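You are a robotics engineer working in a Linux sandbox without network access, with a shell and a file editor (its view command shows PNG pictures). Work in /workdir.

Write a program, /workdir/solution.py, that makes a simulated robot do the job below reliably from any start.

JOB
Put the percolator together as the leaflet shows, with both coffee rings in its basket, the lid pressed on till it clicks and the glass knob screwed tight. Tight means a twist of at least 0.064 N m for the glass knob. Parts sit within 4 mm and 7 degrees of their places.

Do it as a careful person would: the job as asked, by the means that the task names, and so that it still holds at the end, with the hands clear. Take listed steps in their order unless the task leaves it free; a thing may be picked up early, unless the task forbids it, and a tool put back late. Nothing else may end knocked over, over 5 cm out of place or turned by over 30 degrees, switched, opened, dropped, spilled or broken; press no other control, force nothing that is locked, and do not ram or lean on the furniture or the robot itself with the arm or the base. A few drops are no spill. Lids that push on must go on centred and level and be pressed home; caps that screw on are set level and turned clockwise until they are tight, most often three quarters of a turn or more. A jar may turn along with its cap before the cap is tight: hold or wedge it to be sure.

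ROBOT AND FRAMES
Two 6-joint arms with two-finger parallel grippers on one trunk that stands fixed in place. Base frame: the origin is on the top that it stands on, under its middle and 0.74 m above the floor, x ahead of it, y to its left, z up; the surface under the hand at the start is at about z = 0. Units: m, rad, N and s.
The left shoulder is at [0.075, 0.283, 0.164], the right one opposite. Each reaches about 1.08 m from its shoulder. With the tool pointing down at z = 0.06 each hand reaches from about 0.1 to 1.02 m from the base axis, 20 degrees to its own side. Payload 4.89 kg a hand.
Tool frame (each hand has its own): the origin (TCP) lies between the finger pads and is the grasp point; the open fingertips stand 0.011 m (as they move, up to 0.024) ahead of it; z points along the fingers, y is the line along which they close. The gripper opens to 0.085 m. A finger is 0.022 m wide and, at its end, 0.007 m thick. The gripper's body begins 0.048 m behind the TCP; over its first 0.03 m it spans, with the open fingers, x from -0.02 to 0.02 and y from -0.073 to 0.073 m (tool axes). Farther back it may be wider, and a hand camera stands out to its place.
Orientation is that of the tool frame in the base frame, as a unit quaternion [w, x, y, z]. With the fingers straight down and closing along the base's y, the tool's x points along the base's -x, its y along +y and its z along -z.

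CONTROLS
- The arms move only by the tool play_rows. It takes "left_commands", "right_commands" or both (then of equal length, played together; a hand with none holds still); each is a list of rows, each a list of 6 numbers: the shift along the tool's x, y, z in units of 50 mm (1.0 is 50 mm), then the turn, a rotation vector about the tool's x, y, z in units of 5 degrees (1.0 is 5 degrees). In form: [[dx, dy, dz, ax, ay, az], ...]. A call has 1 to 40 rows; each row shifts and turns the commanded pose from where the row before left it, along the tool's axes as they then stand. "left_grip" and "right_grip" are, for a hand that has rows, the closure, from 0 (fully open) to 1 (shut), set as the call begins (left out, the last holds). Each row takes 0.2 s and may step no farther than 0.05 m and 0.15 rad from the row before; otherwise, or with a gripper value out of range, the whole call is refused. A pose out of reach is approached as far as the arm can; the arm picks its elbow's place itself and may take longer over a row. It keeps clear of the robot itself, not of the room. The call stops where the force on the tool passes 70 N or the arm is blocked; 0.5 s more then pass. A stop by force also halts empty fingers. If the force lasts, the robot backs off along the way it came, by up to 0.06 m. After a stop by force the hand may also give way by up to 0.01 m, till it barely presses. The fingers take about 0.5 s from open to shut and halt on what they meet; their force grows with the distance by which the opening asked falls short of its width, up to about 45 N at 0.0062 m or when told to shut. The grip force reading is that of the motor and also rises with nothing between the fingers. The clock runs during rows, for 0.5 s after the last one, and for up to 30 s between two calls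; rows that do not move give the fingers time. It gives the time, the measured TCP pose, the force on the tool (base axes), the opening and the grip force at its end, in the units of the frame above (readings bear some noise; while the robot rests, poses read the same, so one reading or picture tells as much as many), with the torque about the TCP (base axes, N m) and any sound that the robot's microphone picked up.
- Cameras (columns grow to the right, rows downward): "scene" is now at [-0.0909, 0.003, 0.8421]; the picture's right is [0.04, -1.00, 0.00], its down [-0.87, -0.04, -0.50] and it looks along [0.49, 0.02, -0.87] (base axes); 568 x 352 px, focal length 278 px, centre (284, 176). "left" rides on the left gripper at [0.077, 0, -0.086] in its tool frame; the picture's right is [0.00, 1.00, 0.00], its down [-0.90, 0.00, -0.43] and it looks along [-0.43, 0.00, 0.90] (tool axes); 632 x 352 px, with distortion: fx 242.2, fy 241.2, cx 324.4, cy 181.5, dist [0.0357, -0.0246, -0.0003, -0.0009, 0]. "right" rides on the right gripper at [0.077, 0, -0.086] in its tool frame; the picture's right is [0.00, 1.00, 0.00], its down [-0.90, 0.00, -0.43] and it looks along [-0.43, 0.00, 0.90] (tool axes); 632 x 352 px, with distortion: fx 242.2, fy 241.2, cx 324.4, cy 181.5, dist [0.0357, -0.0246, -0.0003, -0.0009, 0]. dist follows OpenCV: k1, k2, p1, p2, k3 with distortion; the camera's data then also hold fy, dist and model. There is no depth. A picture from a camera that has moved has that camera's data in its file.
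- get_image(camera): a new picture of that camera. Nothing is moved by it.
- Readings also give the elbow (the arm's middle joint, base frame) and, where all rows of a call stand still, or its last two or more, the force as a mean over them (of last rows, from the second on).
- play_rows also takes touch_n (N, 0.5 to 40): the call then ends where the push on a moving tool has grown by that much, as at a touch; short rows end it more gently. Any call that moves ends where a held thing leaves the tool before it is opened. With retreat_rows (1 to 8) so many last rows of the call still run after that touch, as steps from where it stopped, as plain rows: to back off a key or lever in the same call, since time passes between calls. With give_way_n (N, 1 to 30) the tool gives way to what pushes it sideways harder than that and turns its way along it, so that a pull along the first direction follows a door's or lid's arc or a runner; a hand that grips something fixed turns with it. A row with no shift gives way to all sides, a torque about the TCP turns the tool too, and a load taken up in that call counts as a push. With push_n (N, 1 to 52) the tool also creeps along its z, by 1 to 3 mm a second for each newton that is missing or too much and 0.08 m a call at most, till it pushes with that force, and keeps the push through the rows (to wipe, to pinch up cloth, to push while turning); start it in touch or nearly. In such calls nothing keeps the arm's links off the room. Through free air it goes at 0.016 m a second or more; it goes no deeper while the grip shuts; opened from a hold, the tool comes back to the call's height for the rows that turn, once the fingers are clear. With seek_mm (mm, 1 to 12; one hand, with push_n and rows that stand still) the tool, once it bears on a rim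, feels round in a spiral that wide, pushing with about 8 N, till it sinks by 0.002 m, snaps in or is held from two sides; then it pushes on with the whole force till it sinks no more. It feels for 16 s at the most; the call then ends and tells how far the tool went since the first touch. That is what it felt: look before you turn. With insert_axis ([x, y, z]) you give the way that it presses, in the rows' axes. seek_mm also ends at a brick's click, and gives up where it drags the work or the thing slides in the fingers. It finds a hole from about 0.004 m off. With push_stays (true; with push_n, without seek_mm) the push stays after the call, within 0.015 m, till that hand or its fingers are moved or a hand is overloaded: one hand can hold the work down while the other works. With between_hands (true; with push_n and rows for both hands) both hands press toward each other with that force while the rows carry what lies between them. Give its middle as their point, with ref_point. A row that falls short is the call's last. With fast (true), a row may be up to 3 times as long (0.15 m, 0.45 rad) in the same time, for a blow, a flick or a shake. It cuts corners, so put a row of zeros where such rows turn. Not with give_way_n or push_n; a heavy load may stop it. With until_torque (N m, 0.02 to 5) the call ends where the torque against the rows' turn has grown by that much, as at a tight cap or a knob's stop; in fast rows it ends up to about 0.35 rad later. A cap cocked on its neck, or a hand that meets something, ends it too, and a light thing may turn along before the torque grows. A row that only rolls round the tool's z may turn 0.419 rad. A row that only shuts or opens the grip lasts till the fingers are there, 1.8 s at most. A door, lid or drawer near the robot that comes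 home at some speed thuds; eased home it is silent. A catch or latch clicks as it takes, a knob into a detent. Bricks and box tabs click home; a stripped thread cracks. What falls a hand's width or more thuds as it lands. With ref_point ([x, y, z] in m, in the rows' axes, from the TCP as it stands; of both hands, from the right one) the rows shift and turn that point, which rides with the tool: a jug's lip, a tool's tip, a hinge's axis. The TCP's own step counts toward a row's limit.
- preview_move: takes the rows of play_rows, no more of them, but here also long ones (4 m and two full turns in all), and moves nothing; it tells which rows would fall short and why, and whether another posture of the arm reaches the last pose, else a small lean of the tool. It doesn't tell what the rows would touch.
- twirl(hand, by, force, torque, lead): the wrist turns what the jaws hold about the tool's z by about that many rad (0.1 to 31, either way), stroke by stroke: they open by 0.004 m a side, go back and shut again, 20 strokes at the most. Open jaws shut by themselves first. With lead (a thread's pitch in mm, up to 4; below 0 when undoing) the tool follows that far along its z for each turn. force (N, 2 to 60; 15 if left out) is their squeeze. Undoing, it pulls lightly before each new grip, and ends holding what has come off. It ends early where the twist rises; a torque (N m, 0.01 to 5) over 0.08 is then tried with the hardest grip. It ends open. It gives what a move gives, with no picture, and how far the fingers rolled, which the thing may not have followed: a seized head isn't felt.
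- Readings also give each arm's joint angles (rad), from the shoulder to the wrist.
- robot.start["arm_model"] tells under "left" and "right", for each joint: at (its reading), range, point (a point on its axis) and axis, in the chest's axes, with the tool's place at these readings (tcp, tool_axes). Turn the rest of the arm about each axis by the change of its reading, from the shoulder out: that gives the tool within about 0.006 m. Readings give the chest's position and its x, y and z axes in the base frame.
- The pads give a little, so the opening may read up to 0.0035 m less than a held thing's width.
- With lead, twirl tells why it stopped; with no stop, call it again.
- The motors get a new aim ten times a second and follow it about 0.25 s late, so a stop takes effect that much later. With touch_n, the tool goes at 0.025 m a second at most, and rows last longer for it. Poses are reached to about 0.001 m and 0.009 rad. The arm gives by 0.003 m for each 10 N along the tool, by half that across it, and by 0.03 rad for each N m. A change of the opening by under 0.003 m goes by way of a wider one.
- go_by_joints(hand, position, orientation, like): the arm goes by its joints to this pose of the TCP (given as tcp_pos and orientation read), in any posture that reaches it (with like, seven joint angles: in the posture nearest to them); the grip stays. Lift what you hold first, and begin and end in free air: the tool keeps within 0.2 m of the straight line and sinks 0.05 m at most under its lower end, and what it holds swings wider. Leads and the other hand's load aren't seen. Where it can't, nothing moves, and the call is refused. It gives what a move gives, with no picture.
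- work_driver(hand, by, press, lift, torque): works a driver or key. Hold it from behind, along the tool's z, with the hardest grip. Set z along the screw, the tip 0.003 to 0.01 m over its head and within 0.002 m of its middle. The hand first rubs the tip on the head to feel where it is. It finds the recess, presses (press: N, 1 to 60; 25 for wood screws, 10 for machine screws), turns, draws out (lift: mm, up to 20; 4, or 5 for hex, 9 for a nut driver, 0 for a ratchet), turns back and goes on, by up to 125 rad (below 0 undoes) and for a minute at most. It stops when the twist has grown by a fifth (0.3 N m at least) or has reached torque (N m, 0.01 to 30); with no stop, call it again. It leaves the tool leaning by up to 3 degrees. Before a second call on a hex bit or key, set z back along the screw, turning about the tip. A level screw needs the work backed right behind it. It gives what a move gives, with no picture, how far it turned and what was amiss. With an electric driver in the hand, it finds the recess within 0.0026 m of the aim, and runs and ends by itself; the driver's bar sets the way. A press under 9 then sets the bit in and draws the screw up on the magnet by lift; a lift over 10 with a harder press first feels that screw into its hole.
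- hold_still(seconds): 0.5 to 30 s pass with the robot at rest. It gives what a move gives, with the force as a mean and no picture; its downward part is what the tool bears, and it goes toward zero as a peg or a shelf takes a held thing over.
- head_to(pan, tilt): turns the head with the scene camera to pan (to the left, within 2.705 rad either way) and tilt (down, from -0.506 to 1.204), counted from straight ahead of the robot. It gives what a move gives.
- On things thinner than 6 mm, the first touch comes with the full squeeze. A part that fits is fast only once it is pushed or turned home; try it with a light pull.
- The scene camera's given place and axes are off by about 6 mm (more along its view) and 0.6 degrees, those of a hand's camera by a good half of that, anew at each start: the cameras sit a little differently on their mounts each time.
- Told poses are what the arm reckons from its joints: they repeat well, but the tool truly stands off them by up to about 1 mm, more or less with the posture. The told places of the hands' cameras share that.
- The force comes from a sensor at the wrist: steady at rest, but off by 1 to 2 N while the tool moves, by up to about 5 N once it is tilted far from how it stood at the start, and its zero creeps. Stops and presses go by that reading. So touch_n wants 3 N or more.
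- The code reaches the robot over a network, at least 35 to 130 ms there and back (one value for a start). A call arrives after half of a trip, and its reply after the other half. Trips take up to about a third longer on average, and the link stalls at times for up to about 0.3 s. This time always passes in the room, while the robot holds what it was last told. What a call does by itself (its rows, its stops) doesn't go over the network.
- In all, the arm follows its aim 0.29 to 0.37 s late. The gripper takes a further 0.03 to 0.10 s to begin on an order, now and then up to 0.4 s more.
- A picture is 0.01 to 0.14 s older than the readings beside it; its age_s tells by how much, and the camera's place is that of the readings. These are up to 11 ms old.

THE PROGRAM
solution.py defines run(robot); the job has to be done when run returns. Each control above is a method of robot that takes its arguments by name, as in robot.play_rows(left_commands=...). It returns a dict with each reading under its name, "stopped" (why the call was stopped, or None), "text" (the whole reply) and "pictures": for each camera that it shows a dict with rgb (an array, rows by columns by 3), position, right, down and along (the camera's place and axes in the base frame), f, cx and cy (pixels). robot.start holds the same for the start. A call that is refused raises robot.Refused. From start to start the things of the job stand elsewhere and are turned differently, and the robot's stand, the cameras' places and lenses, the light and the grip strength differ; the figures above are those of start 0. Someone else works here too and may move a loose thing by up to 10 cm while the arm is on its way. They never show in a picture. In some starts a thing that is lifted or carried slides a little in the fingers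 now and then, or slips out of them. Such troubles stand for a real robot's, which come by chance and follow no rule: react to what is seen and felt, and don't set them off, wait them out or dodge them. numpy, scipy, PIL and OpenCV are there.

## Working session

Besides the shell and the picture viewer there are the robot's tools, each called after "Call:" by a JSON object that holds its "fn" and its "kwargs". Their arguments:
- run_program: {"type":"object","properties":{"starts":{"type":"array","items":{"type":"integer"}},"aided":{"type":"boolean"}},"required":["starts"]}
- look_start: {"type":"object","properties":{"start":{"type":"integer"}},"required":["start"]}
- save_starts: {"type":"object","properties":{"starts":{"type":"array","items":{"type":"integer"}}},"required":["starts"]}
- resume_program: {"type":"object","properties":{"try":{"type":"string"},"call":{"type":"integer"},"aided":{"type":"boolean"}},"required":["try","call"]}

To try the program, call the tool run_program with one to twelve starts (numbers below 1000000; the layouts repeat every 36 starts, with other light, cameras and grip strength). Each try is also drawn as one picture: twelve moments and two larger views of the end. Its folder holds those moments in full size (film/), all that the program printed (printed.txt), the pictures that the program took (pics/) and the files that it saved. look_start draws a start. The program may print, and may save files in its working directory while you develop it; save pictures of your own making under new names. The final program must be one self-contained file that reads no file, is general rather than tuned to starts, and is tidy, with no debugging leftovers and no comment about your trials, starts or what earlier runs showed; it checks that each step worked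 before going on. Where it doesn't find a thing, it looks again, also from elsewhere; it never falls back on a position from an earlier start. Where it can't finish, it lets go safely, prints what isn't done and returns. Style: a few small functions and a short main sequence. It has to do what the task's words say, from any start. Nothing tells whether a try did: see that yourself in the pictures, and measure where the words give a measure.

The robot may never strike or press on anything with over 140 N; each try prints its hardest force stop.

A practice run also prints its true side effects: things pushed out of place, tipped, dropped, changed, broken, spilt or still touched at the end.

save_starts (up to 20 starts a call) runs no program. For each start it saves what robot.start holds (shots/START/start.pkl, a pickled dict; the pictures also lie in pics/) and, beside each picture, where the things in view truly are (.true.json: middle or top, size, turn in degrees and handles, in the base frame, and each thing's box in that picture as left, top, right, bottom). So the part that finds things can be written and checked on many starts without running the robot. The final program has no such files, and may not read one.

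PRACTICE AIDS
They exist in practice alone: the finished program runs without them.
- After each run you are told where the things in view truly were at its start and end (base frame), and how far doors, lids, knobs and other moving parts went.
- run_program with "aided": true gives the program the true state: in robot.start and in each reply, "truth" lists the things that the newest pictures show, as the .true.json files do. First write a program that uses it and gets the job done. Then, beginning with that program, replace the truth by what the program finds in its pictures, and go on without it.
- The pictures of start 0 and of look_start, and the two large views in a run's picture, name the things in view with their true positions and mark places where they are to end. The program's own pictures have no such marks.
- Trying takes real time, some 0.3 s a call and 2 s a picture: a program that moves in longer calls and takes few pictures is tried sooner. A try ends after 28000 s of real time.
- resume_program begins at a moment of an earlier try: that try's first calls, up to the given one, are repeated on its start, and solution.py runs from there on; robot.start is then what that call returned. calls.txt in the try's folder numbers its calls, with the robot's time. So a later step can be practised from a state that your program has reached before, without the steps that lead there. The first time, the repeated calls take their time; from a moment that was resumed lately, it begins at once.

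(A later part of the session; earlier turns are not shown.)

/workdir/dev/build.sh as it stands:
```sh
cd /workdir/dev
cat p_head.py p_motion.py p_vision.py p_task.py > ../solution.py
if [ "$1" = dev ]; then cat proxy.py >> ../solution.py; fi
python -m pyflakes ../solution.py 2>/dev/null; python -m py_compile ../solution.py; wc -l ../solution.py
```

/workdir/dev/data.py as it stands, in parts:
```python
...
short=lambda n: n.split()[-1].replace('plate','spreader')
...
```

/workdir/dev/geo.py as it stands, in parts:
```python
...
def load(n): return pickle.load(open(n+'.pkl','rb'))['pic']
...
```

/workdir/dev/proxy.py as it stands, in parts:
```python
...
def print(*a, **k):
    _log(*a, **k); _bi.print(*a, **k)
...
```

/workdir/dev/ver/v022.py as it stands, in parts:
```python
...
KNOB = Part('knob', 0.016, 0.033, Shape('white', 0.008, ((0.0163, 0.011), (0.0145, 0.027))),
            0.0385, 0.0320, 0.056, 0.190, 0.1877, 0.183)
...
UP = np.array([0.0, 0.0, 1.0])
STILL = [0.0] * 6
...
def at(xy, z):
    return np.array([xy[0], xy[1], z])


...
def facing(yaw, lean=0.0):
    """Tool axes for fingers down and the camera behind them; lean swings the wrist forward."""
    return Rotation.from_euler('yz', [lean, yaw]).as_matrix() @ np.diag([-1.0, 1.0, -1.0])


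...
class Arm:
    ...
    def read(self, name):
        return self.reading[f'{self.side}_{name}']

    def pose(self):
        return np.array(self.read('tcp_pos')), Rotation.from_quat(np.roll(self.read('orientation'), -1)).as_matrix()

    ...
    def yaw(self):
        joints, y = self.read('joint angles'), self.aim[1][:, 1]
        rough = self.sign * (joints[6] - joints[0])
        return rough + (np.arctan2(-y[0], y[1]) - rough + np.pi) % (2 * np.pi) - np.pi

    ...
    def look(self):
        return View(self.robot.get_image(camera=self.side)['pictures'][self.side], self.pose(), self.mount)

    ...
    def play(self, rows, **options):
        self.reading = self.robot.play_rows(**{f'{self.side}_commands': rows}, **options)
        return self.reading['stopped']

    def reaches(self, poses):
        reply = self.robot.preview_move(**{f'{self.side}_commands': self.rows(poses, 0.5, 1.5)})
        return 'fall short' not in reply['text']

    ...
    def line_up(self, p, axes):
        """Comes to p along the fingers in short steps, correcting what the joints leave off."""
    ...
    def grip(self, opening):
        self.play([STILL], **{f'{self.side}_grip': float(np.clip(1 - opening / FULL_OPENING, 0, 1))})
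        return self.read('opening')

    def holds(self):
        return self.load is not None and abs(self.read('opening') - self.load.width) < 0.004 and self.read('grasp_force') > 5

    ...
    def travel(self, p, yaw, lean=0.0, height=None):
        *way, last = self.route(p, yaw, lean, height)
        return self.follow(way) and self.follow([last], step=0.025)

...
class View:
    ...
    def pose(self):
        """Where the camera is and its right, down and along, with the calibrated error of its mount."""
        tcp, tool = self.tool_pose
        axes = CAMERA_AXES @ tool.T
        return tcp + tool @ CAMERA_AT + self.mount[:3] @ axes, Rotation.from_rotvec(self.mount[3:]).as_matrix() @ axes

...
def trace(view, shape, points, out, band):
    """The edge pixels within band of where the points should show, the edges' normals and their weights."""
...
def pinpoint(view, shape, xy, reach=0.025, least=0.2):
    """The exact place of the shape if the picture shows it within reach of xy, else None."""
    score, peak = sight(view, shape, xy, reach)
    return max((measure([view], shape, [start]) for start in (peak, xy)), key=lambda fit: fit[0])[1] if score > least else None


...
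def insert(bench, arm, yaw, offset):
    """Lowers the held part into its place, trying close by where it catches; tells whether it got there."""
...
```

```bash
cd /workdir && cat dev/p_task.py
```

```text
# ---------------------------------------------------------------- the job

SURVEY = ((0.1, 0.40, -1.6), (-0.45, 0.42, -1.6), (-1.0, 0.33, -1.2), (-0.75, 0.55, 0.0), (-0.2, 0.42, 2.6))
SEARCH = 0.0015 * np.array([(0, 0), (1, 0), (-1, 0), (0, 1), (0, -1), (2, 0), (-2, 0)])


class Bench:
    """The two arms and what they know of the things on the table."""

    def __init__(self, robot):
        self.arms = [Arm(robot, side) for side in ('right', 'left')]
        self.on_table = [POT, *LEAFLET_ORDER]
        self.views, self.leaflet, self.found, self.doubts = [], [], {}, []

    def make_way(self, arm):
        for other in self.arms:
            if other is not arm:
                other.park()

    def obstacles(self, but=None):
        return self.leaflet + [(xy, part.radius, part.height) for part, xy in self.found.items() if part is not but]

    def read_views(self):
        self.leaflet = find_leaflet(self.views)
        self.found = locate(self.views, self.on_table, self.leaflet + [TRUNK], self.doubts)

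    def survey(self, *needed):
        """Looks over the table with both hands, and again from other places until the needed things are found."""
        self.views = []
        for shift in (0.0, 0.25, -0.25):
            for arm in self.arms:
                self.make_way(arm)
                for angle, r, turn in SURVEY:
                    xy = arm.base + (r + 0.15 * shift) * heading(arm.sign * (angle + shift))
                    arm.follow(arm.route(at(xy, arm.cruise()), arm.sign * (angle + turn - 2 * shift)))
                    self.views.append(arm.look())
            self.read_views()
            if all(part in self.found for part in needed):
                return
        raise Trouble('cannot find the ' + ' and the '.join(part.name for part in needed if part not in self.found))


def calibration_poses(bench, arm, xy):
    """Those of the poses round a thing, high and low and from four sides, that the arm can take."""
    poses = [(at(xy + past * heading(yaw), z), yaw) for yaw in arm.middle_yaw(xy) + np.radians([-135, -45, 45, 135])
             for past, z in ((LOOK_PAST, 0.37), (0.0, 0.25), (LOOK_PAST, 0.255))]
    return [(p, yaw) for p, yaw in poses if clearance(p, facing(yaw), FULL_OPENING, bench.leaflet) > 0.01
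            and arm.reaches(arm.route(p, yaw))]


def calibrate(bench, arm):
    """Finds how the hand's camera sits on its mount, from pictures of one round thing taken from all sides."""
    for _ in range(3):
        bench.make_way(arm)
        for part in (POT, LID, RING, SECOND_RING, SPREADER):
            poses = calibration_poses(bench, arm, bench.found[part]) if part in bench.found else []
            if len(poses) >= 7:
                break
        views = [arm.look() for p, yaw in poses if arm.follow(arm.route(p, yaw))]
        if len(views) >= 6:
            places = [sight(view, part.shape, bench.found[part], 0.035)[1] for view in views]
            if measure(views, part.shape, places, arm.mount)[0] > 0.15:
                return
        arm.mount[:] = 0
        bench.survey(POT)
    raise Trouble(f'cannot calibrate the {arm.side} camera')


def work_yaw(bench, arm, part):
    """A yaw at which the arm can bring the part over the pot and down into it, or None."""
    pot = bench.found[POT]
    for turn in (2.7, 2.2, 1.7, 1.2, 0.6, 0.0) if part is KNOB else arm.sign * np.array([0, 0.5, -0.5, 1.0, -1.0, 1.6, -1.6]):
        yaw = arm.middle_yaw(pot) + turn
        over, axes = at(pot + LOOK_PAST * heading(yaw), part.grasp + 0.22), facing(yaw)
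        down = [(at(pot, part.grasp + z), axes) for z in (0.2, part.release - SLIDE)]
        if min(clearance(p, axes, part.gap, bench.leaflet) for p in (over, down[-1][0])) > 0.005 \
                and arm.reaches(arm.route(over, yaw, height=part.grasp + CRUISE) + down):
            return yaw
    return None


def approach(bench, arm, part, yaw, lean):
    """Comes down on the part in stages and looks at each; tells whether the part stayed where it was expected."""
    axes = facing(yaw, lean)
    for back, slack in ((0.18, 0.015), (0.09, 0.006), (0.04, 0.004)):
        xy = bench.found[part]
        p = grasp_pose(part, xy, axes) - back * axes[:, 2]
        arrived = arm.travel(p, yaw, lean) if back > 0.1 else not arm.feel(p)
        seen = pinpoint(arm.look(), part.shape, xy)
        if seen is None:
            bench.doubts.append((part.shape, bench.found.pop(part)))
            return False
        if back > 0.05 or distance(seen, xy) > slack:
            bench.found[part] = seen
        if not arrived or distance(seen, xy) > slack:
            return False
    return True


def take(bench, part, tried):
    """Picks the part up; gives the arm and how far the part sits off the TCP along the tool's x, or None."""
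    if part not in bench.found or POT not in bench.found:
        bench.survey(POT, part)
    xy = bench.found[part]
    for arm in sorted(bench.arms, key=lambda arm: distance(arm.base, xy)):
        bench.make_way(arm)
        plan = plan_grasp(arm, part, xy, bench.obstacles(but=part), bench.found[POT], tried)
        if plan:
            break
    else:
        bench.doubts.append((part.shape, bench.found.pop(part)))
        return None
    tried.append(plan[0])
    arm.grip(part.gap)
    if not approach(bench, arm, part, *plan):
        return None
    xy, axes = bench.found[part], facing(*plan)
    p = grasp_pose(part, xy, axes)
    arm.line_up(p - 0.025 * axes[:, 2], axes)
    if arm.feel(p) and np.linalg.norm(arm.pose()[0] - p) > 0.004:
        return None
    arm.grip(0)
    arm.load, offset = part, (at(xy, p[2]) - arm.pose()[0]) @ axes[:, 0]
    if not arm.holds():
        arm.load = None
        arm.grip(part.gap)
        return None
    bench.on_table.remove(part)
    del bench.found[part]
    arm.move(p + 0.03 * UP, step=0.015)
    return arm, offset


def let_go(arm):
    arm.grip(min(arm.load.width + 0.012, 0.064))
    arm.load, (p, axes) = None, arm.aim
    arm.move(p - 0.05 * axes[:, 2], step=0.02)


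def set_down(bench, arm):
    """Stands the held part on a free spot from which an upright hand can take it to the pot."""
    part, (angle, _), yaw, lean = arm.load, arm.polar(arm.aim[0]), arm.yaw(), arm.lean()
    worker = arm if POT not in bench.found or work_yaw(bench, arm, part) is not None else next(a for a in bench.arms if a is not arm)
    obstacles = bench.obstacles() + [(bench.found.get(POT, TRUNK[0]), HANDLE_REACH, POT.height)]
    spots = grid((0.12, -0.5), (0.48, 0.5), 0.02).reshape(-1, 3)[:, :2]
    cost = 10 * np.maximum(0.05 + part.radius - room(spots, obstacles + [(TRUNK[0], 0.13, 1.0)]), 0)
    cost += np.linalg.norm(spots - arm.aim[0][:2], axis=1)
    for user in (arm, worker):
        cost += 20 * np.maximum(abs(np.linalg.norm(spots - user.base, axis=1) - 0.48) - 0.19, 0)
    for xy in spots[cost.argsort()[:30]]:
        new_yaw = yaw + arm.polar(xy)[0] - angle if lean > 0.1 else arm.middle_yaw(xy)
        axes = facing(new_yaw, lean)
        p = grasp_pose(part, xy, axes)
        if arm.holds() and hand_room(part, xy, axes, obstacles) > 0.005 and arm.reaches(arm.route(p - SLIDE * UP, new_yaw, lean)):
            if arm.travel(p + 0.025 * UP, new_yaw, lean) and arm.feel(p - SLIDE * UP) and arm.holds():
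                bench.found[part] = xy
                break
    if part not in bench.found and arm.holds():
        raise Trouble(f'no free spot for the {part.name}')
    bench.on_table.append(part)
    let_go(arm)


def hover(bench, arm):
    """Carries the held part to the pot and measures the pot from there; gives the yaw, or None."""
    part = arm.load
    for _ in range(4):
        pot, yaw = bench.found[POT], work_yaw(bench, arm, part)
        if yaw is None or not arm.travel(at(pot + LOOK_PAST * heading(yaw), part.grasp + 0.22), yaw) or not arm.holds():
            return None
        seen = pinpoint(arm.look(), SHOWS_ON_TOP[LID] if part is KNOB else POT.shape, pot)
        if seen is None:
            bench.survey(POT)
            bench.make_way(arm)
        else:
            bench.found[POT] = seen
            if distance(seen, pot) < 0.008:
                return yaw
    return None


def press_lid(arm):
    for push in (22, 32):
        arm.play([STILL] * 10, push_n=push)
        heard = [line for line in arm.reading['text'].splitlines() if line.startswith('heard')]
        arm.aim = (arm.pose()[0], arm.aim[1])
        if any('snap' in line or 'click' in line for line in heard):
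            return True
    return False


def insert(bench, arm, yaw, offset):
    """Lowers the held part into its place, trying close by where it catches; tells whether it got there."""
    part, pot, axes = arm.load, bench.found[POT], facing(yaw)
    falls = part.release > part.seat + SLIDE
    for shift in SEARCH:
        xy = pot + axes[:2, :2] @ (shift - (offset, 0))
        arm.line_up(at(xy, part.grasp + part.mouth + SLIDE), axes)
        if falls and pinpoint(arm.look(), POT.shape, pot, 0.006, 0.12) is None:
            return False
        touched = arm.feel(at(xy, part.grasp + part.release - (0 if falls else SLIDE)))
        if not arm.holds() or not (touched or falls):
            return False
        if arm.pose()[0][2] < part.grasp + part.release + SLIDE and (part is not LID or press_lid(arm)):
            return True
    return False


def screw_knob(arm):
    """Turns the knob clockwise in strokes, pushing down, until the twist rises; tells whether it is tight."""
    turned, yaw, (p, axes) = 0.0, arm.yaw(), arm.aim
    sweep = next((sweep for sweep in np.arange(5.3, 0.9, -0.7)
                  if arm.reaches([(p, facing(yaw - sweep * t / 4)) for t in range(1, 5)])), 0.9)
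    while turned < 14 and arm.holds():
        arm.play([STILL] * 3, push_n=12)
        before = arm.read('joint angles')[6]
        stop = arm.play([[0, 0, 0, 0, 0, np.degrees(sweep / 38) / 5]] * 38 + [STILL] * 2, push_n=12, until_torque=0.1)
        stroke = abs(arm.read('joint angles')[6] - before)
        turned, arm.aim = turned + max(stroke, 0.5), arm.pose()
        if stop and 'torque' in stop and turned > 8:
            return True
        p = at(arm.aim[0], KNOB.grasp + np.interp(turned, [0, 9.4], [KNOB.release, KNOB.seat]))
        arm.grip(KNOB.width + 0.012)
        arm.travel(p + 0.012 * UP, yaw, height=p[2] + 0.012)
        arm.line_up(p, axes)
        arm.grip(0)
    return False


def sits_right(bench, arm, part, yaw):
    """Looks for what should now show at the top of the pot, on its axis. Spring and rings sink out of the way."""
    pot, low = bench.found[POT], max(0.235, arm.aim[0][2])
    for past, z in ((0.0, low), (0.02, low + 0.02), (LOOK_PAST, low + 0.03)):
        arm.follow(arm.route(at(pot + past * heading(yaw), z), yaw, height=z))
        if pinpoint(arm.look(), SHOWS_ON_TOP[part], pot, 0.005, 0.4) is not None:
            return True
    return False


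def fit_part(bench, part):
    """Takes the part and puts it in its place; where that goes wrong, stands it on the table and begins again."""
    tried = []
    for _ in range(10):
        taken = take(bench, part, tried)
        if taken is None:
            continue
        arm, offset = taken
        yaw = hover(bench, arm) if arm.lean() < 0.1 else None
        if yaw is not None and insert(bench, arm, yaw, offset) and (part is not KNOB or screw_knob(arm)):
            let_go(arm)
            if not sits_right(bench, arm, part, yaw):
                raise Trouble(f'the {part.name} does not sit right')
            return
        set_down(bench, arm)
    raise Trouble(f'cannot get the {part.name} into its place')


def clear_hands(bench):
    for arm in bench.arms:
        try:
            if arm.load:
                set_down(bench, arm)
            arm.park()
        except (Trouble, arm.robot.Refused) as trouble:
            print(f'The {arm.side} hand is not clear: {trouble}')


def run(robot):
    bench, to_do = Bench(robot), list(LEAFLET_ORDER)
    try:
        bench.survey(POT)
        for arm in bench.arms:
            calibrate(bench, arm)
        bench.read_views()
        while to_do:
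            fit_part(bench, to_do[0])
            to_do.pop(0)
        print('The percolator is put together.')
    except (Trouble, robot.Refused) as trouble:
        print(f'Stopped: {trouble}. Not in place: ' + ', '.join(part.name for part in to_do))
    clear_hands(bench)
```

```bash
cd /workdir && cat dev/proxy.py dev/rep.py dev/tr.py && cat dev/e10.py | tail -60 && ls runs | tail -40
```

```text
# ---------------------------------------------------------------- DEV ONLY
import pickle as _pk, sys as _sys, builtins as _bi, traceback as _tb
_run = run
_LOG = open('log.txt', 'w')
_SHORT = lambda n: n.split()[-1].replace('plate', 'spreader')
_P = [None]
def _log(*a, **k):
    _bi.print(*a, **k, file=_LOG); _LOG.flush()
def print(*a, **k):
    _log(*a, **k); _bi.print(*a, **k)
def _true(name, near):
    c = []
    for t in _P[0].truth:
        if _SHORT(t['name']) == name:
            xy = np.array(t['centre'][:2])
            if name == 'pot': xy = xy - 0.0147 * heading(np.radians(t['yaw']))
            c.append((distance(xy, near), xy, t))
    return min(c, key=lambda e: e[0])[1:] if c else (None, None)
def _fmt(x):
    if isinstance(x, np.ndarray): return str(np.round(x, 4).tolist())
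    if isinstance(x, (float, np.floating)): return '%.4g' % x
    if isinstance(x, Part): return x.name
    if isinstance(x, Arm): return x.side
    if isinstance(x, dict): return '{' + ', '.join(_fmt(k) + ':' + _fmt(v) for k, v in x.items()) + '}'
    if isinstance(x, (tuple, list)): return '(' + ', '.join(_fmt(v) for v in x) + ')'
    return str(x)
def _wrap(name):
    f = globals()[name]
    def g(*a, **k):
        r = f(*a, **k)
        arms = [x for x in a if isinstance(x, Arm)]
        extra = ''
        if name in ('insert', 'screw_knob', 'press_lid'): extra = f" tcp {arms[0].read('tcp_pos')} torque {arms[0].read('wrist_torque')}"
        if name == 'calibrate': extra = f" mount {_fmt(arms[0].mount * 1000)}"
        _log(f'#{_P[0].n} {name}', *[_fmt(x) for x in a if isinstance(x, (Part, Arm))], '->', _fmt(r) + extra)
        return r
    globals()[name] = g
for _n in ('locate', 'plan_grasp', 'take', 'hover', 'insert', 'press_lid', 'screw_knob', 'sits_right', 'set_down', 'calibrate'): _wrap(_n)
_pinpoint, _measure = pinpoint, measure
def pinpoint(view, shape, xy0, reach=0.025, least=0.2):
    r = _pinpoint(view, shape, xy0, reach, least); s, f = sight(view, shape, xy0, reach)
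    name = next((_SHORT(p.name) for p in (POT,) + LEAFLET_ORDER if p.shape is shape), None) or next(_SHORT(p.name) for p in LEAFLET_ORDER if SHOWS_ON_TOP[p] is shape)
    xy, t = _true(name, xy0); f = f if r is None else r
    err = '' if xy is None else f"err {_fmt(np.round(view.tool_pose[1][:2, :2].T @ (f - xy) * 1000, 1))} z {t['foot_top_z'][0]} tilt {t['tilt']}"
    _log(f"   #{_P[0].n} see {_sys._getframe(1).f_code.co_name} {name} h {view.tool_pose[0][2]:.3f} s {s:.2f} q {_measure([view], shape, [f])[0]:.2f} {'NONE' if r is None else 'shift %.1f' % (1000 * distance(r, xy0))} {err}")
    return r
def measure(views, shape, feet, mount=None):
    r = _measure(views, shape, feet, mount)
    if mount is not None: _log('   calib views', len(views), 'q %.2f' % r[0], 'foot', _fmt(r[1]), 'true', _fmt(_true('pot', r[1])[0]))
    return r
class _Proxy:
    def __init__(s, r):
        s._r, s.start, s.Refused, s.n, s.last, s.trace, s.truth = r, r.start, r.Refused, 0, r.start, [], []
    def __getattr__(s, name):
        def call(**k):
            f = _sys._getframe(1); stack = []
            while f and f.f_code.co_name != 'run':
                p = f.f_locals.get('part')
                stack.append(f.f_code.co_name + (f'[{p.name}]' if hasattr(p, 'name') and f.f_code.co_name == 'fit_part' else '')); f = f.f_back
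            where = '>'.join(x for x in reversed(stack) if not x.startswith(('<', 'play', 'follow')) and x != 'g')
            r = getattr(s._r, name)(**k); s.n += 1
            if name == 'get_image':
                s.truth = r.get('truth') or []
                pic = dict(r['pictures'][k['camera']]); pic['rgb'] = cv2.imencode('.png', pic['rgb'])[1]
                _pk.dump(dict(pic=pic, truth=r.get('truth'), where=where, tag=where, side=k['camera'], mount=_sys._getframe(1).f_locals['self'].mount.copy(),
                              state={a: b for a, b in s.last.items() if a != 'pictures'}), open(f'p{s.n:04d}.pkl', 'wb'))
            elif name != 'preview_move':
                s.last = r
                side = 'left' if 'left_commands' in k or k.get('hand') == 'left' else 'right'
                heard = [l for l in r['text'].split('\n') if l.startswith('heard')]
                s.trace.append(dict(n=s.n, where=where, side=side, r={a: b for a, b in r.items() if a not in ('pictures', 'text')}, heard=heard))
                if heard or r['stopped']:
                    _log(f"   #{s.n} t={r['t']} {where} {r[side + '_tcp_pos']} w={r[side + '_opening']} {heard or ''} {(r['stopped'] or '').split('): ')[-1][:45]}")
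            return r
        return call
def run(robot):
    p = _P[0] = _Proxy(robot)
    try:
        _run(p)
    except Exception:
        _log(_tb.format_exc()); raise
    finally:
        _pk.dump(p.trace, open('trace.pkl', 'wb'))
import sys,glob,re,collections,numpy as np
S=collections.defaultdict(list)
for d in sorted(sum([glob.glob(f'/workdir/runs/{p}*') for p in sys.argv[1:]],[])):
    L=open(d+'/log.txt').read().split('\n'); out=[]
    for l in L:
        m=re.search(r'see (\w+) (\w+) h (\S+) s (\S+) q (\S+) (NONE|shift \S+) ?(?:err \[(\S+), (\S+)\])?',l)
        if m:
            if m[6]=='NONE': out.append(l.strip()[:100])
            else: S[m[1],m[2]].append((float(m[4]),float(m[5]),float(m[7] or 'nan'),float(m[8] or 'nan')))
        elif 'calib views' in l: S['calib',''].append((float(l.split()[2]),float(l.split()[4]),0,0))
        elif re.search(r'(take|hover).*-> None|-> False|plan_grasp.*None|left the tool|thud|pop|crack|Stopped|Traceback|Error|passed|blocked',l): out.append(re.sub(r'fit_part|torque.*','',l.strip())[:130])
        elif 'screw_knob' in l and '->' in l: S['knob','torque z'].append((abs(float(l.split(',')[-1].strip(' ]'))),float(l.split(']')[0].split(',')[-1]),0,0))
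    n=sum('locate' in l for l in L)
    print(d.split('/')[-1],'locates',n,'setdowns',sum('set_down' in l and '->' in l for l in L),*out,sep=' | ' if len(out)<2 else '\n    ')
for k,v in sorted(S.items()):
    v=np.array(v); print(*k,len(v),'s min %.2f med %.2f q min %.3f'%(v[:,0].min(),np.median(v[:,0]),v[:,1].min()),'x %.1f±%.1f (%.1f) y %.1f±%.1f (%.1f)'%tuple(f for c in (2,3) for f in (np.nanmean(v[:,c]),np.nanstd(v[:,c]),np.nanmax(abs(v[:,c])))))
import sys,pickle,numpy as np
sys.path.insert(0,'/workdir/dev')
from data import *
def moves(run,name):
    tr=pickle.load(open(f'/workdir/runs/{run}/trace.pkl','rb')); last=None
    for e in tr:
        t=[t for t in e['r'].get('truth') or [] if short(t['name'])==name]
        if t:
            c=np.array(t[0]['centre'])
            if last is None or np.abs(c-last).max()>.0015:
                r=e['r']; s=e['side']; print(e['n'],e['where'],s,r[s+'_tcp_pos'],r[s+'_ft_force'],'->',c,t[0]['yaw'],t[0]['tilt']); last=c
def span(run,a,b,name=None):
    for e in pickle.load(open(f'/workdir/runs/{run}/trace.pkl','rb')):
        if a<=e['n']<=b:
            r=e['r']; s=e['side']; print(e['n'],e['where'][-34:],s[0],r[s+'_tcp_pos'],r[s+'_ft_force'],r[s+'_opening'],r[s+'_grasp_force'],(r['stopped'] or '')[:20],e['heard'] or '',[(t['centre'],t['tilt']) for t in r.get('truth') or [] if short(t['name'])==name])
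if __name__=='__main__':
    if sys.argv[2].isdigit(): span(sys.argv[1],int(sys.argv[2]),int(sys.argv[3]),*sys.argv[4:])
    else: moves(sys.argv[1],sys.argv[2])

def run(robot):
    arm = Arm(robot, 'right')
    def rep(tag):
        T = {t['name'].split()[-1]: t for t in arm.reading['truth']}
        print(tag, arm.read('wrist_torque'), arm.read('ft_force')[2], 'j6 %.3f' % arm.read('joint angles')[6], [T[k]['yaw'] for k in ('knob', 'lid', 'pot') if k in T], T['knob']['foot_top_z'][0])
    arm.play([STILL] * 4, push_n=16, push_stays=True); rep('start')
    for i in range(9):
        arm.play([[0, 0, 0, 0, 0, np.degrees(0.04) / 5]] + [STILL] * 4, push_n=16, push_stays=True); rep(i)
    arm.play([STILL] * 4); rep('rest')
016_start23
017_start10
017_start11
017_start12
017_start3
017_start4
017_start5
017_start6
017_start7
017_start8
017_start9
018_start1
018_start3
018_start8
019_start1
019_start8
020_start1
021_start13
021_start14
021_start15
021_start17
022_start16
022_start18
022_start19
022_start20
022_start22
022_start24
022_start25
022_start26
022_start27
022_start28
022_start29
022_start30
023_start20
024_start20
024_start24
024_start27
024_start28
024_start29
024_start30
```

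```bash
cd /workdir && cat dev/e11.py | tail -70; tail -30 runs/022_start20/calls.txt; ls runs/022_start20 | head
```

```text
NAME = lambda t: t['name'].split()[-1].replace('plate', 'spreader')
def run(robot):
    bench = Bench(robot); rng = np.random.default_rng(int(abs(robot.start['left_tcp_pos'][0]) * 1e4)); log = open('log.txt', 'w')
    seen = {}
    def note(truth):
        for t in truth:
            n = NAME(t); xy = np.array(t['centre'][:2])
            if n == 'pot': xy = xy - 0.0147 * heading(np.radians(t['yaw']))
            seen.setdefault(n, (xy, t))
    global pinpoint
    pinpoint = lambda v, s, xy, *a: xy
    Arm.look = lambda s: note(robot.get_image(camera=s.side)['truth'])
    bench.read_views = lambda: None
    bench.survey()
    Arm.look = lambda s: None
    bench.found = {p: seen[p.name.split()[-1]][0] for p in (POT, STEM, SPRING, BASKET, RING, SPREADER, LID, KNOB) if p.name.split()[-1] in seen}
    for part in (KNOB, SPRING, LID, SPREADER, RING, BASKET, STEM):
        if part not in bench.found: continue
        try:
            for i in range(2):
                got = take(bench, part, [])
                if not got or got[0].lean() < .1: break
                set_down(bench, got[0])
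            if not got: continue
        except Trouble: continue
        arm = got[0]; pot = bench.found[POT]; yaw = work_yaw(bench, arm, part); h = rng.choice([0.205, 0.205, 0.285])
        rows = arm.rows(arm.route(at(pot + 0.09 * heading(arm.polar(pot)[0] + np.pi), part.grasp + h), yaw, height=part.grasp + h), 0.04)
        k = int(rng.integers(1, len(rows)))
        arm.play(rows[:k]); p0 = arm.pose()[0]
        arm.play(rows[k:k + 4], **{arm.side + '_grip': 1 - min(.085, part.width + .012) / .085}); arm.aim = arm.pose(); arm.load = None
        arm.play([STILL] * 10)
        ts = [t for s in ('left', 'right', 'scene') for t in robot.get_image(camera=s)['truth'] if NAME(t) == part.name.split()[-1]]
        t = min(ts, key=lambda t: distance(t['centre'], p0)) if ts else None
        print(part.name, 'foot %.2f' % (p0[2] - part.grasp), 'k', k, len(rows), 'topot %.2f' % distance(p0, pot), t and ('went %.2f' % distance(t['centre'], p0), t['tilt'], t['foot_top_z']), file=log, flush=True)
459 724.6 s play_rows
460 726.0 s play_rows
461 726.1 s preview_move
462 734.3 s play_rows
463 735.7 s play_rows
464 735.8 s get_image
465 737.1 s play_rows
466 738.1 s play_rows
467 739.1 s play_rows
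468 740.1 s play_rows
469 741.6 s play_rows
470 741.6 s preview_move
471 742.8 s play_rows
472 752.9 s play_rows
473 754.4 s play_rows
474 763.0 s play_rows
475 764.4 s play_rows
476 765.4 s play_rows
477 766.4 s play_rows
478 767.5 s play_rows
479 768.5 s play_rows
480 769.5 s play_rows
481 771.1 s play_rows
482 772.3 s play_rows
483 780.8 s play_rows
484 781.9 s play_rows
485 783.3 s play_rows
486 790.5 s play_rows
487 790.5 s get_image
488 798.0 s play_rows
calls.txt
film
film.png
log.txt
p0003.pkl
p0005.pkl
p0007.pkl
p0009.pkl
p0011.pkl
p0014.pkl
```

```bash
cd /workdir && cat runs/023_start20/printed.txt | head -20; python dev/tr.py 022_start20 465 488 knob; grep -h "screw_knob" runs/022*/log.txt | cut -c1-190 | head -40
```

```text
start [-0.1, 0.0, -0.07] 16.0 j6 1.248 [31.0, -129.0, -167.0] 0.183
0 [-0.1, -0.01, 0.12] 18.2 j6 1.283 [29.0, -129.0, -167.0] 0.183
1 [-0.08, 0.2, 0.12] 15.7 j6 1.318 [28.0, -129.0, -167.0] 0.183
2 [-0.11, 0.1, 0.12] 16.5 j6 1.361 [25.0, -130.0, -167.0] 0.183
3 [0.01, 0.17, 0.12] 15.8 j6 1.401 [23.0, -130.0, -167.0] 0.183
4 [-0.02, 0.18, 0.1] 15.2 j6 1.438 [21.0, -130.0, -167.0] 0.183
5 [-0.09, -0.05, 0.15] 15.3 j6 1.484 [20.0, -130.0, -167.0] 0.183
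6 [-0.14, -0.05, 0.18] 15.2 j6 1.522 [19.0, -131.0, -167.0] 0.183
7 [0.01, 0.15, 0.17] 15.3 j6 1.560 [18.0, -133.0, -168.0] 0.183
8 [0.0, 0.08, 0.18] 15.4 j6 1.593 [16.0, -134.0, -168.0] 0.183
rest [0.0, 0.12, 0.16] 15.3 j6 1.593 [16.0, -134.0, -168.0] 0.183
465 fit_part[knob]>insert>line_up>move r [0.2875, -0.1275, 0.2493] [-0.3, -0.4, -0.2] 0.0307 23.2   [([0.287, -0.127, 0.223], 0)]
466 fit_part[knob]>insert>line_up>move r [0.2873, -0.1275, 0.2475] [-0.1, 0.3, 0.3] 0.0307 23.1   [([0.287, -0.127, 0.221], 0)]
467 fit_part[knob]>insert>line_up>move r [0.2871, -0.1283, 0.2443] [-0.3, 0.6, -0.4] 0.0307 23.0   [([0.287, -0.128, 0.218], 0)]
468 fit_part[knob]>insert>line_up>move r [0.2884, -0.1275, 0.2417] [0.4, 0.2, -1.0] 0.0307 22.9   [([0.288, -0.127, 0.215], 0)]
469 fit_part[knob]>insert>feel>move r [0.2877, -0.1278, 0.2304] [0.1, 1.4, 0.2] 0.0307 23.1 stopped in row 4 (ri  [([0.288, -0.127, 0.204], 0)]
471 fit_part[knob]>screw_knob r [0.2878, -0.1277, 0.2303] [-2.2, -0.7, 13.2] 0.0307 22.9   [([0.288, -0.127, 0.204], 0)]
472 fit_part[knob]>screw_knob r [0.288, -0.1275, 0.2274] [-2.3, -1.3, 10.9] 0.0307 22.7   [([0.288, -0.127, 0.201], 0)]
473 fit_part[knob]>screw_knob>grip r [0.288, -0.1275, 0.2274] [0.1, 0.2, -0.5] 0.0442 0.0   [([0.288, -0.127, 0.201], 0)]
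474 fit_part[knob]>screw_knob>travel r [0.2879, -0.1273, 0.2308] [-0.1, 0.7, -0.3] 0.0442 0.2   [([0.288, -0.127, 0.201], 0)]
475 fit_part[knob]>screw_knob>travel r [0.2879, -0.1272, 0.2308] [0.0, 0.5, 0.0] 0.0442 0.0   [([0.288, -0.127, 0.201], 0)]
476 fit_part[knob]>screw_knob>travel r [0.2877, -0.1278, 0.2352] [-0.3, 0.3, -0.6] 0.0442 0.1   [([0.288, -0.127, 0.201], 0)]
477 part[knob]>screw_knob>line_up>move r [0.2877, -0.1276, 0.2335] [0.4, 0.8, -0.3] 0.0442 0.1   [([0.288, -0.127, 0.201], 0)]
478 part[knob]>screw_knob>line_up>move r [0.2887, -0.1279, 0.2294] [0.0, -0.2, 0.1] 0.0442 0.1   [([0.288, -0.127, 0.201], 0)]
479 part[knob]>screw_knob>line_up>move r [0.2874, -0.1277, 0.226] [0.1, -0.1, -0.7] 0.0442 0.0   [([0.288, -0.127, 0.201], 0)]
480 part[knob]>screw_knob>line_up>move r [0.2879, -0.1276, 0.2237] [-0.4, 0.7, -1.0] 0.0442 0.1   [([0.288, -0.127, 0.201], 0)]
481 fit_part[knob]>screw_knob>grip r [0.2877, -0.1276, 0.2239] [-0.7, 0.2, 0.1] 0.0314 24.5   [([0.288, -0.127, 0.201], 0)]
482 fit_part[knob]>screw_knob r [0.2878, -0.1275, 0.2239] [-2.9, -1.3, 12.4] 0.0314 24.6   [([0.288, -0.127, 0.201], 0)]
483 fit_part[knob]>screw_knob r [0.2885, -0.1277, 0.2217] [-1.1, -0.2, 1.0] 0.0314 24.9 stopped in row 30 (r  [([0.288, -0.127, 0.2], 0)]
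484 fit_part[knob]>let_go>grip r [0.2884, -0.1277, 0.2217] [-0.9, 0.2, -0.2] 0.0442 0.1   [([0.288, -0.127, 0.2], 0)]
485 fit_part[knob]>let_go>move r [0.2881, -0.1277, 0.2721] [-0.6, 0.0, -0.5] 0.0442 0.1   [([0.288, -0.127, 0.2], 0)]
486 fit_part[knob]>sits_right r [0.2879, -0.1273, 0.2721] [0.2, 0.0, -1.0] 0.0442 0.0   [([0.288, -0.127, 0.2], 0)]
488 clear_hands>park r [0.4765, -0.3563, 0.36] [-0.2, 0.9, -1.0] 0.0442 0.0   [([0.288, -0.127, 0.2], 0)]
   #394 t=636.7 fit_part[knob]>screw_knob [0.1832, -0.0456, 0.2212] w=0.0319  the torque grew by the amount asked; the comm
#394 screw_knob right -> True tcp [0.1832, -0.0456, 0.2212] torque [0.04, -0.26, -0.12]
   #475 t=810.5 fit_part[knob]>screw_knob [0.1594, -0.0484, 0.2216] w=0.0316  the torque grew by the amount asked; the comm
#475 screw_knob right -> True tcp [0.1594, -0.0484, 0.2216] torque [0.27, -0.12, -0.11]
   #453 t=720.3 fit_part[knob]>screw_knob [0.1603, -0.0741, 0.2217] w=0.0316  the torque grew by the amount asked; the comm
#453 screw_knob right -> True tcp [0.1603, -0.0741, 0.2217] torque [0.07, 0.04, -0.08]
   #483 t=780.8 fit_part[knob]>screw_knob [0.2885, -0.1277, 0.2217] w=0.0314  the torque grew by the amount asked; the comm
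#483 screw_knob right -> True tcp [0.2885, -0.1277, 0.2217] torque [0.03, -0.14, -0.05]
   #419 t=691.5 fit_part[knob]>screw_knob [0.2981, -0.0046, 0.2216] w=0.0308  the torque grew by the amount asked; the comm
#419 screw_knob right -> True tcp [0.2981, -0.0046, 0.2216] torque [0.04, -0.1, -0.16]
   #366 t=603.6 fit_part[knob]>screw_knob [0.3639, 0.0711, 0.2222] w=0.032  the torque grew by the amount asked; the comm
#366 screw_knob right -> True tcp [0.3639, 0.0711, 0.2222] torque [0.01, 0.05, -0.11]
   #422 t=661.6 fit_part[knob]>screw_knob [0.3412, -0.098, 0.2214] w=0.032  the torque grew by the amount asked; the comm
#422 screw_knob right -> True tcp [0.3412, -0.098, 0.2214] torque [-0.05, -0.07, -0.08]
   #422 t=662.0 fit_part[knob]>screw_knob [0.3217, -0.0352, 0.2217] w=0.0319  the torque grew by the amount asked; the comm
#422 screw_knob right -> True tcp [0.3217, -0.0352, 0.2217] torque [0.02, 0.05, -0.12]
   #395 t=656.8 fit_part[knob]>screw_knob [0.2093, -0.0505, 0.2222] w=0.0317  the torque grew by the amount asked; the comm
#395 screw_knob right -> True tcp [0.2093, -0.0505, 0.2222] torque [-0.06, 0.06, -0.11]
   #371 t=603.7 fit_part[knob]>screw_knob [0.3495, -0.0293, 0.2217] w=0.0313  the torque grew by the amount asked; the comm
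#371 screw_knob right -> True tcp [0.3495, -0.0293, 0.2217] torque [0.12, 0.09, -0.1]
   #402 t=657.3 fit_part[knob]>screw_knob [0.2532, 0.0883, 0.2216] w=0.0312  the torque grew by the amount asked; the comm
#402 screw_knob right -> True tcp [0.2532, 0.0883, 0.2216] torque [0.0, -0.01, -0.08]
   #367 t=583.7 fit_part[knob]>screw_knob [0.1949, -0.03, 0.2219] w=0.0319  the torque grew by the amount asked; the comm
#367 screw_knob right -> True tcp [0.1949, -0.03, 0.2219] torque [0.03, 0.05, -0.1]
```

```bash
cd /workdir && python - <<'E'
import pickle,glob,numpy as np
for d in sorted(glob.glob('runs/022*')):
    tr=pickle.load(open(d+'/trace.pkl','rb'))
    z=[e['r'][e['side']+'_wrist_torque'][2] for e in tr if 'knob' in e['where'] and ('line_up' in e['where'] or 'screw' in e['where'])]
    print(d[-7:],z[-24:])
E
```

```text
start16 [0.02, 0.01, 0.02, 0.02, 0.0, 0.0, 0.0, 0.0, -0.03, 0.01, 0.0, 0.01, 0.0, -0.02, 0.0, 0.0, 0.0, 0.01, -0.01, -0.02, -0.12]
start18 [-0.03, -0.04, -0.08, -0.01, -0.02, -0.03, -0.01, -0.03, -0.01, -0.03, 0.0, -0.01, 0.02, -0.01, -0.02, -0.03, -0.04, -0.04, -0.02, -0.01, -0.03, -0.01, -0.02, -0.11]
start19 [0.04, 0.04, 0.03, 0.03, 0.03, 0.03, 0.03, 0.02, 0.02, 0.01, 0.01, 0.01, 0.04, 0.02, 0.01, 0.0, 0.0, 0.01, 0.02, 0.02, 0.03, 0.01, 0.01, -0.08]
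start20 [0.04, 0.03, 0.04, 0.05, 0.04, 0.03, 0.04, 0.02, 0.04, 0.03, 0.03, 0.03, 0.06, 0.03, 0.03, 0.05, 0.04, 0.05, 0.04, 0.04, 0.04, 0.05, 0.03, -0.05]
start22 [0.07, 0.11, 0.05, -0.02, -0.03, -0.04, -0.03, -0.04, -0.01, -0.03, -0.06, -0.01, 0.0, -0.02, -0.05, -0.05, -0.04, -0.04, -0.02, -0.02, -0.03, -0.04, -0.06, -0.16]
start24 [-0.01, 0.03, 0.01, 0.0, 0.0, 0.01, 0.0, 0.0, 0.0, -0.01, 0.01, -0.02, -0.01, 0.0, -0.01, 0.0, 0.0, -0.02, -0.01, 0.0, -0.01, 0.0, -0.01, -0.11]
start25 [0.03, 0.05, 0.05, 0.02, 0.02, 0.02, 0.01, 0.0, 0.0, 0.01, 0.02, 0.02, 0.03, 0.01, 0.01, 0.0, 0.01, 0.01, 0.02, 0.01, 0.02, 0.02, 0.01, -0.08]
start26 [-0.04, -0.03, -0.04, 0.0, 0.01, 0.01, -0.01, 0.0, 0.01, 0.0, 0.02, 0.03, 0.02, 0.0, -0.02, -0.01, -0.01, 0.02, 0.02, 0.01, -0.01, 0.0, -0.01, -0.12]
start27 [0.03, 0.01, 0.01, 0.02, 0.0, 0.01, 0.01, 0.0, 0.02, 0.03, 0.01, 0.0, -0.01, -0.01, 0.01, -0.01, 0.01, 0.0, 0.01, 0.01, -0.11]
start28 [0.0, 0.01, 0.02, 0.0, -0.01, 0.0, 0.0, 0.01, 0.0, 0.03, 0.0, -0.01, 0.0, -0.01, 0.0, 0.01, 0.01, 0.01, 0.0, -0.01, -0.1]
start29 [0.01, 0.01, 0.0, 0.01, -0.01, 0.01, 0.0, 0.01, 0.0, 0.03, 0.01, 0.0, 0.01, -0.01, 0.0, 0.01, 0.02, 0.01, 0.01, 0.01, -0.08]
start30 [0.0, 0.0, 0.01, 0.01, 0.0, 0.0, 0.01, 0.01, 0.0, 0.02, 0.0, 0.01, 0.0, 0.0, 0.0, 0.01, 0.01, 0.01, 0.01, -0.01, -0.1]
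```

```bash
cd /workdir && cat > dev/slides.py <<'E'
import pickle,glob,sys,re,numpy as np
sys.path.insert(0,'/workdir/dev')
from data import short
for d in sorted(sum([glob.glob(f'/workdir/runs/{p}*') for p in sys.argv[1:]],[])):
    tr=pickle.load(open(d+'/trace.pkl','rb')); last=None; out=[]; t0=None
    for e in tr:
        m=re.search(r'fit_part\[(.*?)\]',e['where'])
        if not m: continue
        name=m[1].split()[-1]; r=e['r']; s=e['side']
        p=np.array(r[s+'_tcp_pos'])
        ts=[t for t in r.get('truth') or [] if short(t['name'])==name]
        if 'take>grip' in e['where'] and r[s+'_grasp_force']>5: t0=r['t']; last=None; dist=0; pp=p; side=s
        if t0 is None or s!=side: continue
        if 'let_go' in e['where'] or 'press' in e['where'] or 'screw' in e['where']: t0=None; continue
        dist+=np.linalg.norm(p-pp); pp=p
        if not ts: continue
        t=min(ts,key=lambda t:np.linalg.norm(np.array(t['centre'])-p)); dz=np.linalg.norm(np.array(t['centre'])-p)
        if last is not None and abs(dz-last[0])>.0024: out.append(f"{name} {(dz-last[0])*1000:.0f}mm {e['where'].split(']>')[1][:22]} t {last[1]-t0:.1f}-{r['t']-t0:.1f}")
        last=(dz,r['t'])
    if out: print(d.split('/')[-1],*out,sep=' | ')
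E
python dev/slides.py 021 022
```

```text
021_start17 | stem 5mm insert>line_up>move t 7.5-9.0
022_start20 | stem 7mm hover>travel t 1.5-6.1 | basket 352mm hover>travel t 1.4-4.8 | basket 7mm hover>travel t 1.4-6.2 | basket 34mm hover>travel t 6.2-7.6 | knob 5mm hover>travel t 1.4-9.7
022_start26 | ring -6mm take>move t 0.0-1.5 | ring -5mm hover>travel t 1.5-6.3 | knob 4mm set_down>travel t 1.5-5.2
```

```bash
cd /workdir && python - <<'E'
import re
p='dev/p_task.py'; s=open(p).read()
old=s[s.index('def screw_knob(arm):'):s.index('def sits_right')]
new='''def roll(arm, angle, rows, **options):
    """Turns the hand clockwise about its fingers; tells whether a rising twist ended that."""
    stop = arm.play([[0, 0, 0, 0, 0, np.degrees(angle / rows) / 5]] * rows + [STILL] * 3, **options)
    arm.aim = arm.pose()
    return 'torque' in (stop or '')


def screw_knob(arm):
    """Turns the knob in strokes, pushing down, until the twist rises, then a little on; tells whether it is tight."""
    turned, yaw, (p, axes) = 0.0, arm.yaw(), arm.aim
    sweep = next((sweep for sweep in np.arange(5.3, 0.9, -0.7)
                  if arm.reaches([(p, facing(yaw - (sweep + LAST_TWIST) * t / 4)) for t in range(1, 5)])), 0.9)
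    while turned < 14 and arm.holds():
        arm.play([STILL] * 3, push_n=12)
        before, slack = arm.read('joint angles')[6], arm.read('wrist_torque')[2]
        resisted = roll(arm, sweep, 37, push_n=12, until_torque=0.1)
        turned += max(abs(arm.read('joint angles')[6] - before), 0.5)
        if resisted and turned > 8:
            roll(arm, LAST_TWIST, 8, push_n=16, push_stays=True)
            if arm.read('wrist_torque')[2] - slack > TIGHT:
                return True
        p = at(arm.aim[0], KNOB.grasp + np.interp(turned, [0, 9.4], [KNOB.release, KNOB.seat]))
        arm.grip(KNOB.width + 0.012)
        arm.travel(p + 0.012 * UP, yaw, height=p[2] + 0.012)
        arm.line_up(p, axes)
        arm.grip(0)
    return False


'''
s=s.replace(old,new)
s=s.replace("""    for back, slack in ((0.18, 0.015), (0.09, 0.006), (0.04, 0.004)):""","""    for back, slack, least in ((0.18, 0.015, 0.2), (0.09, 0.006, 0.2), (0.04, 0.004, 0.12)):""")
s=s.replace("seen = pinpoint(arm.look(), part.shape, xy)\n","seen = pinpoint(arm.look(), part.shape, xy, least=least)\n")
s=s.replace("(2, 0), (-2, 0)])\n","(2, 0), (-2, 0)])\nTIGHT = 0.09       # N m on the knob, with a margin for the sensor\nLAST_TWIST = 0.3\n")
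open(p,'w').write(s)
p='dev/rep.py'; s=open(p).read()
s=s.replace("(abs(float(l.split(',')[-1].strip(' ]')))","(float(l.split(',')[-1].strip(' ]'))")
open(p,'w').write(s)
E
sh dev/build.sh dev
```

```text
836 ../solution.py
```

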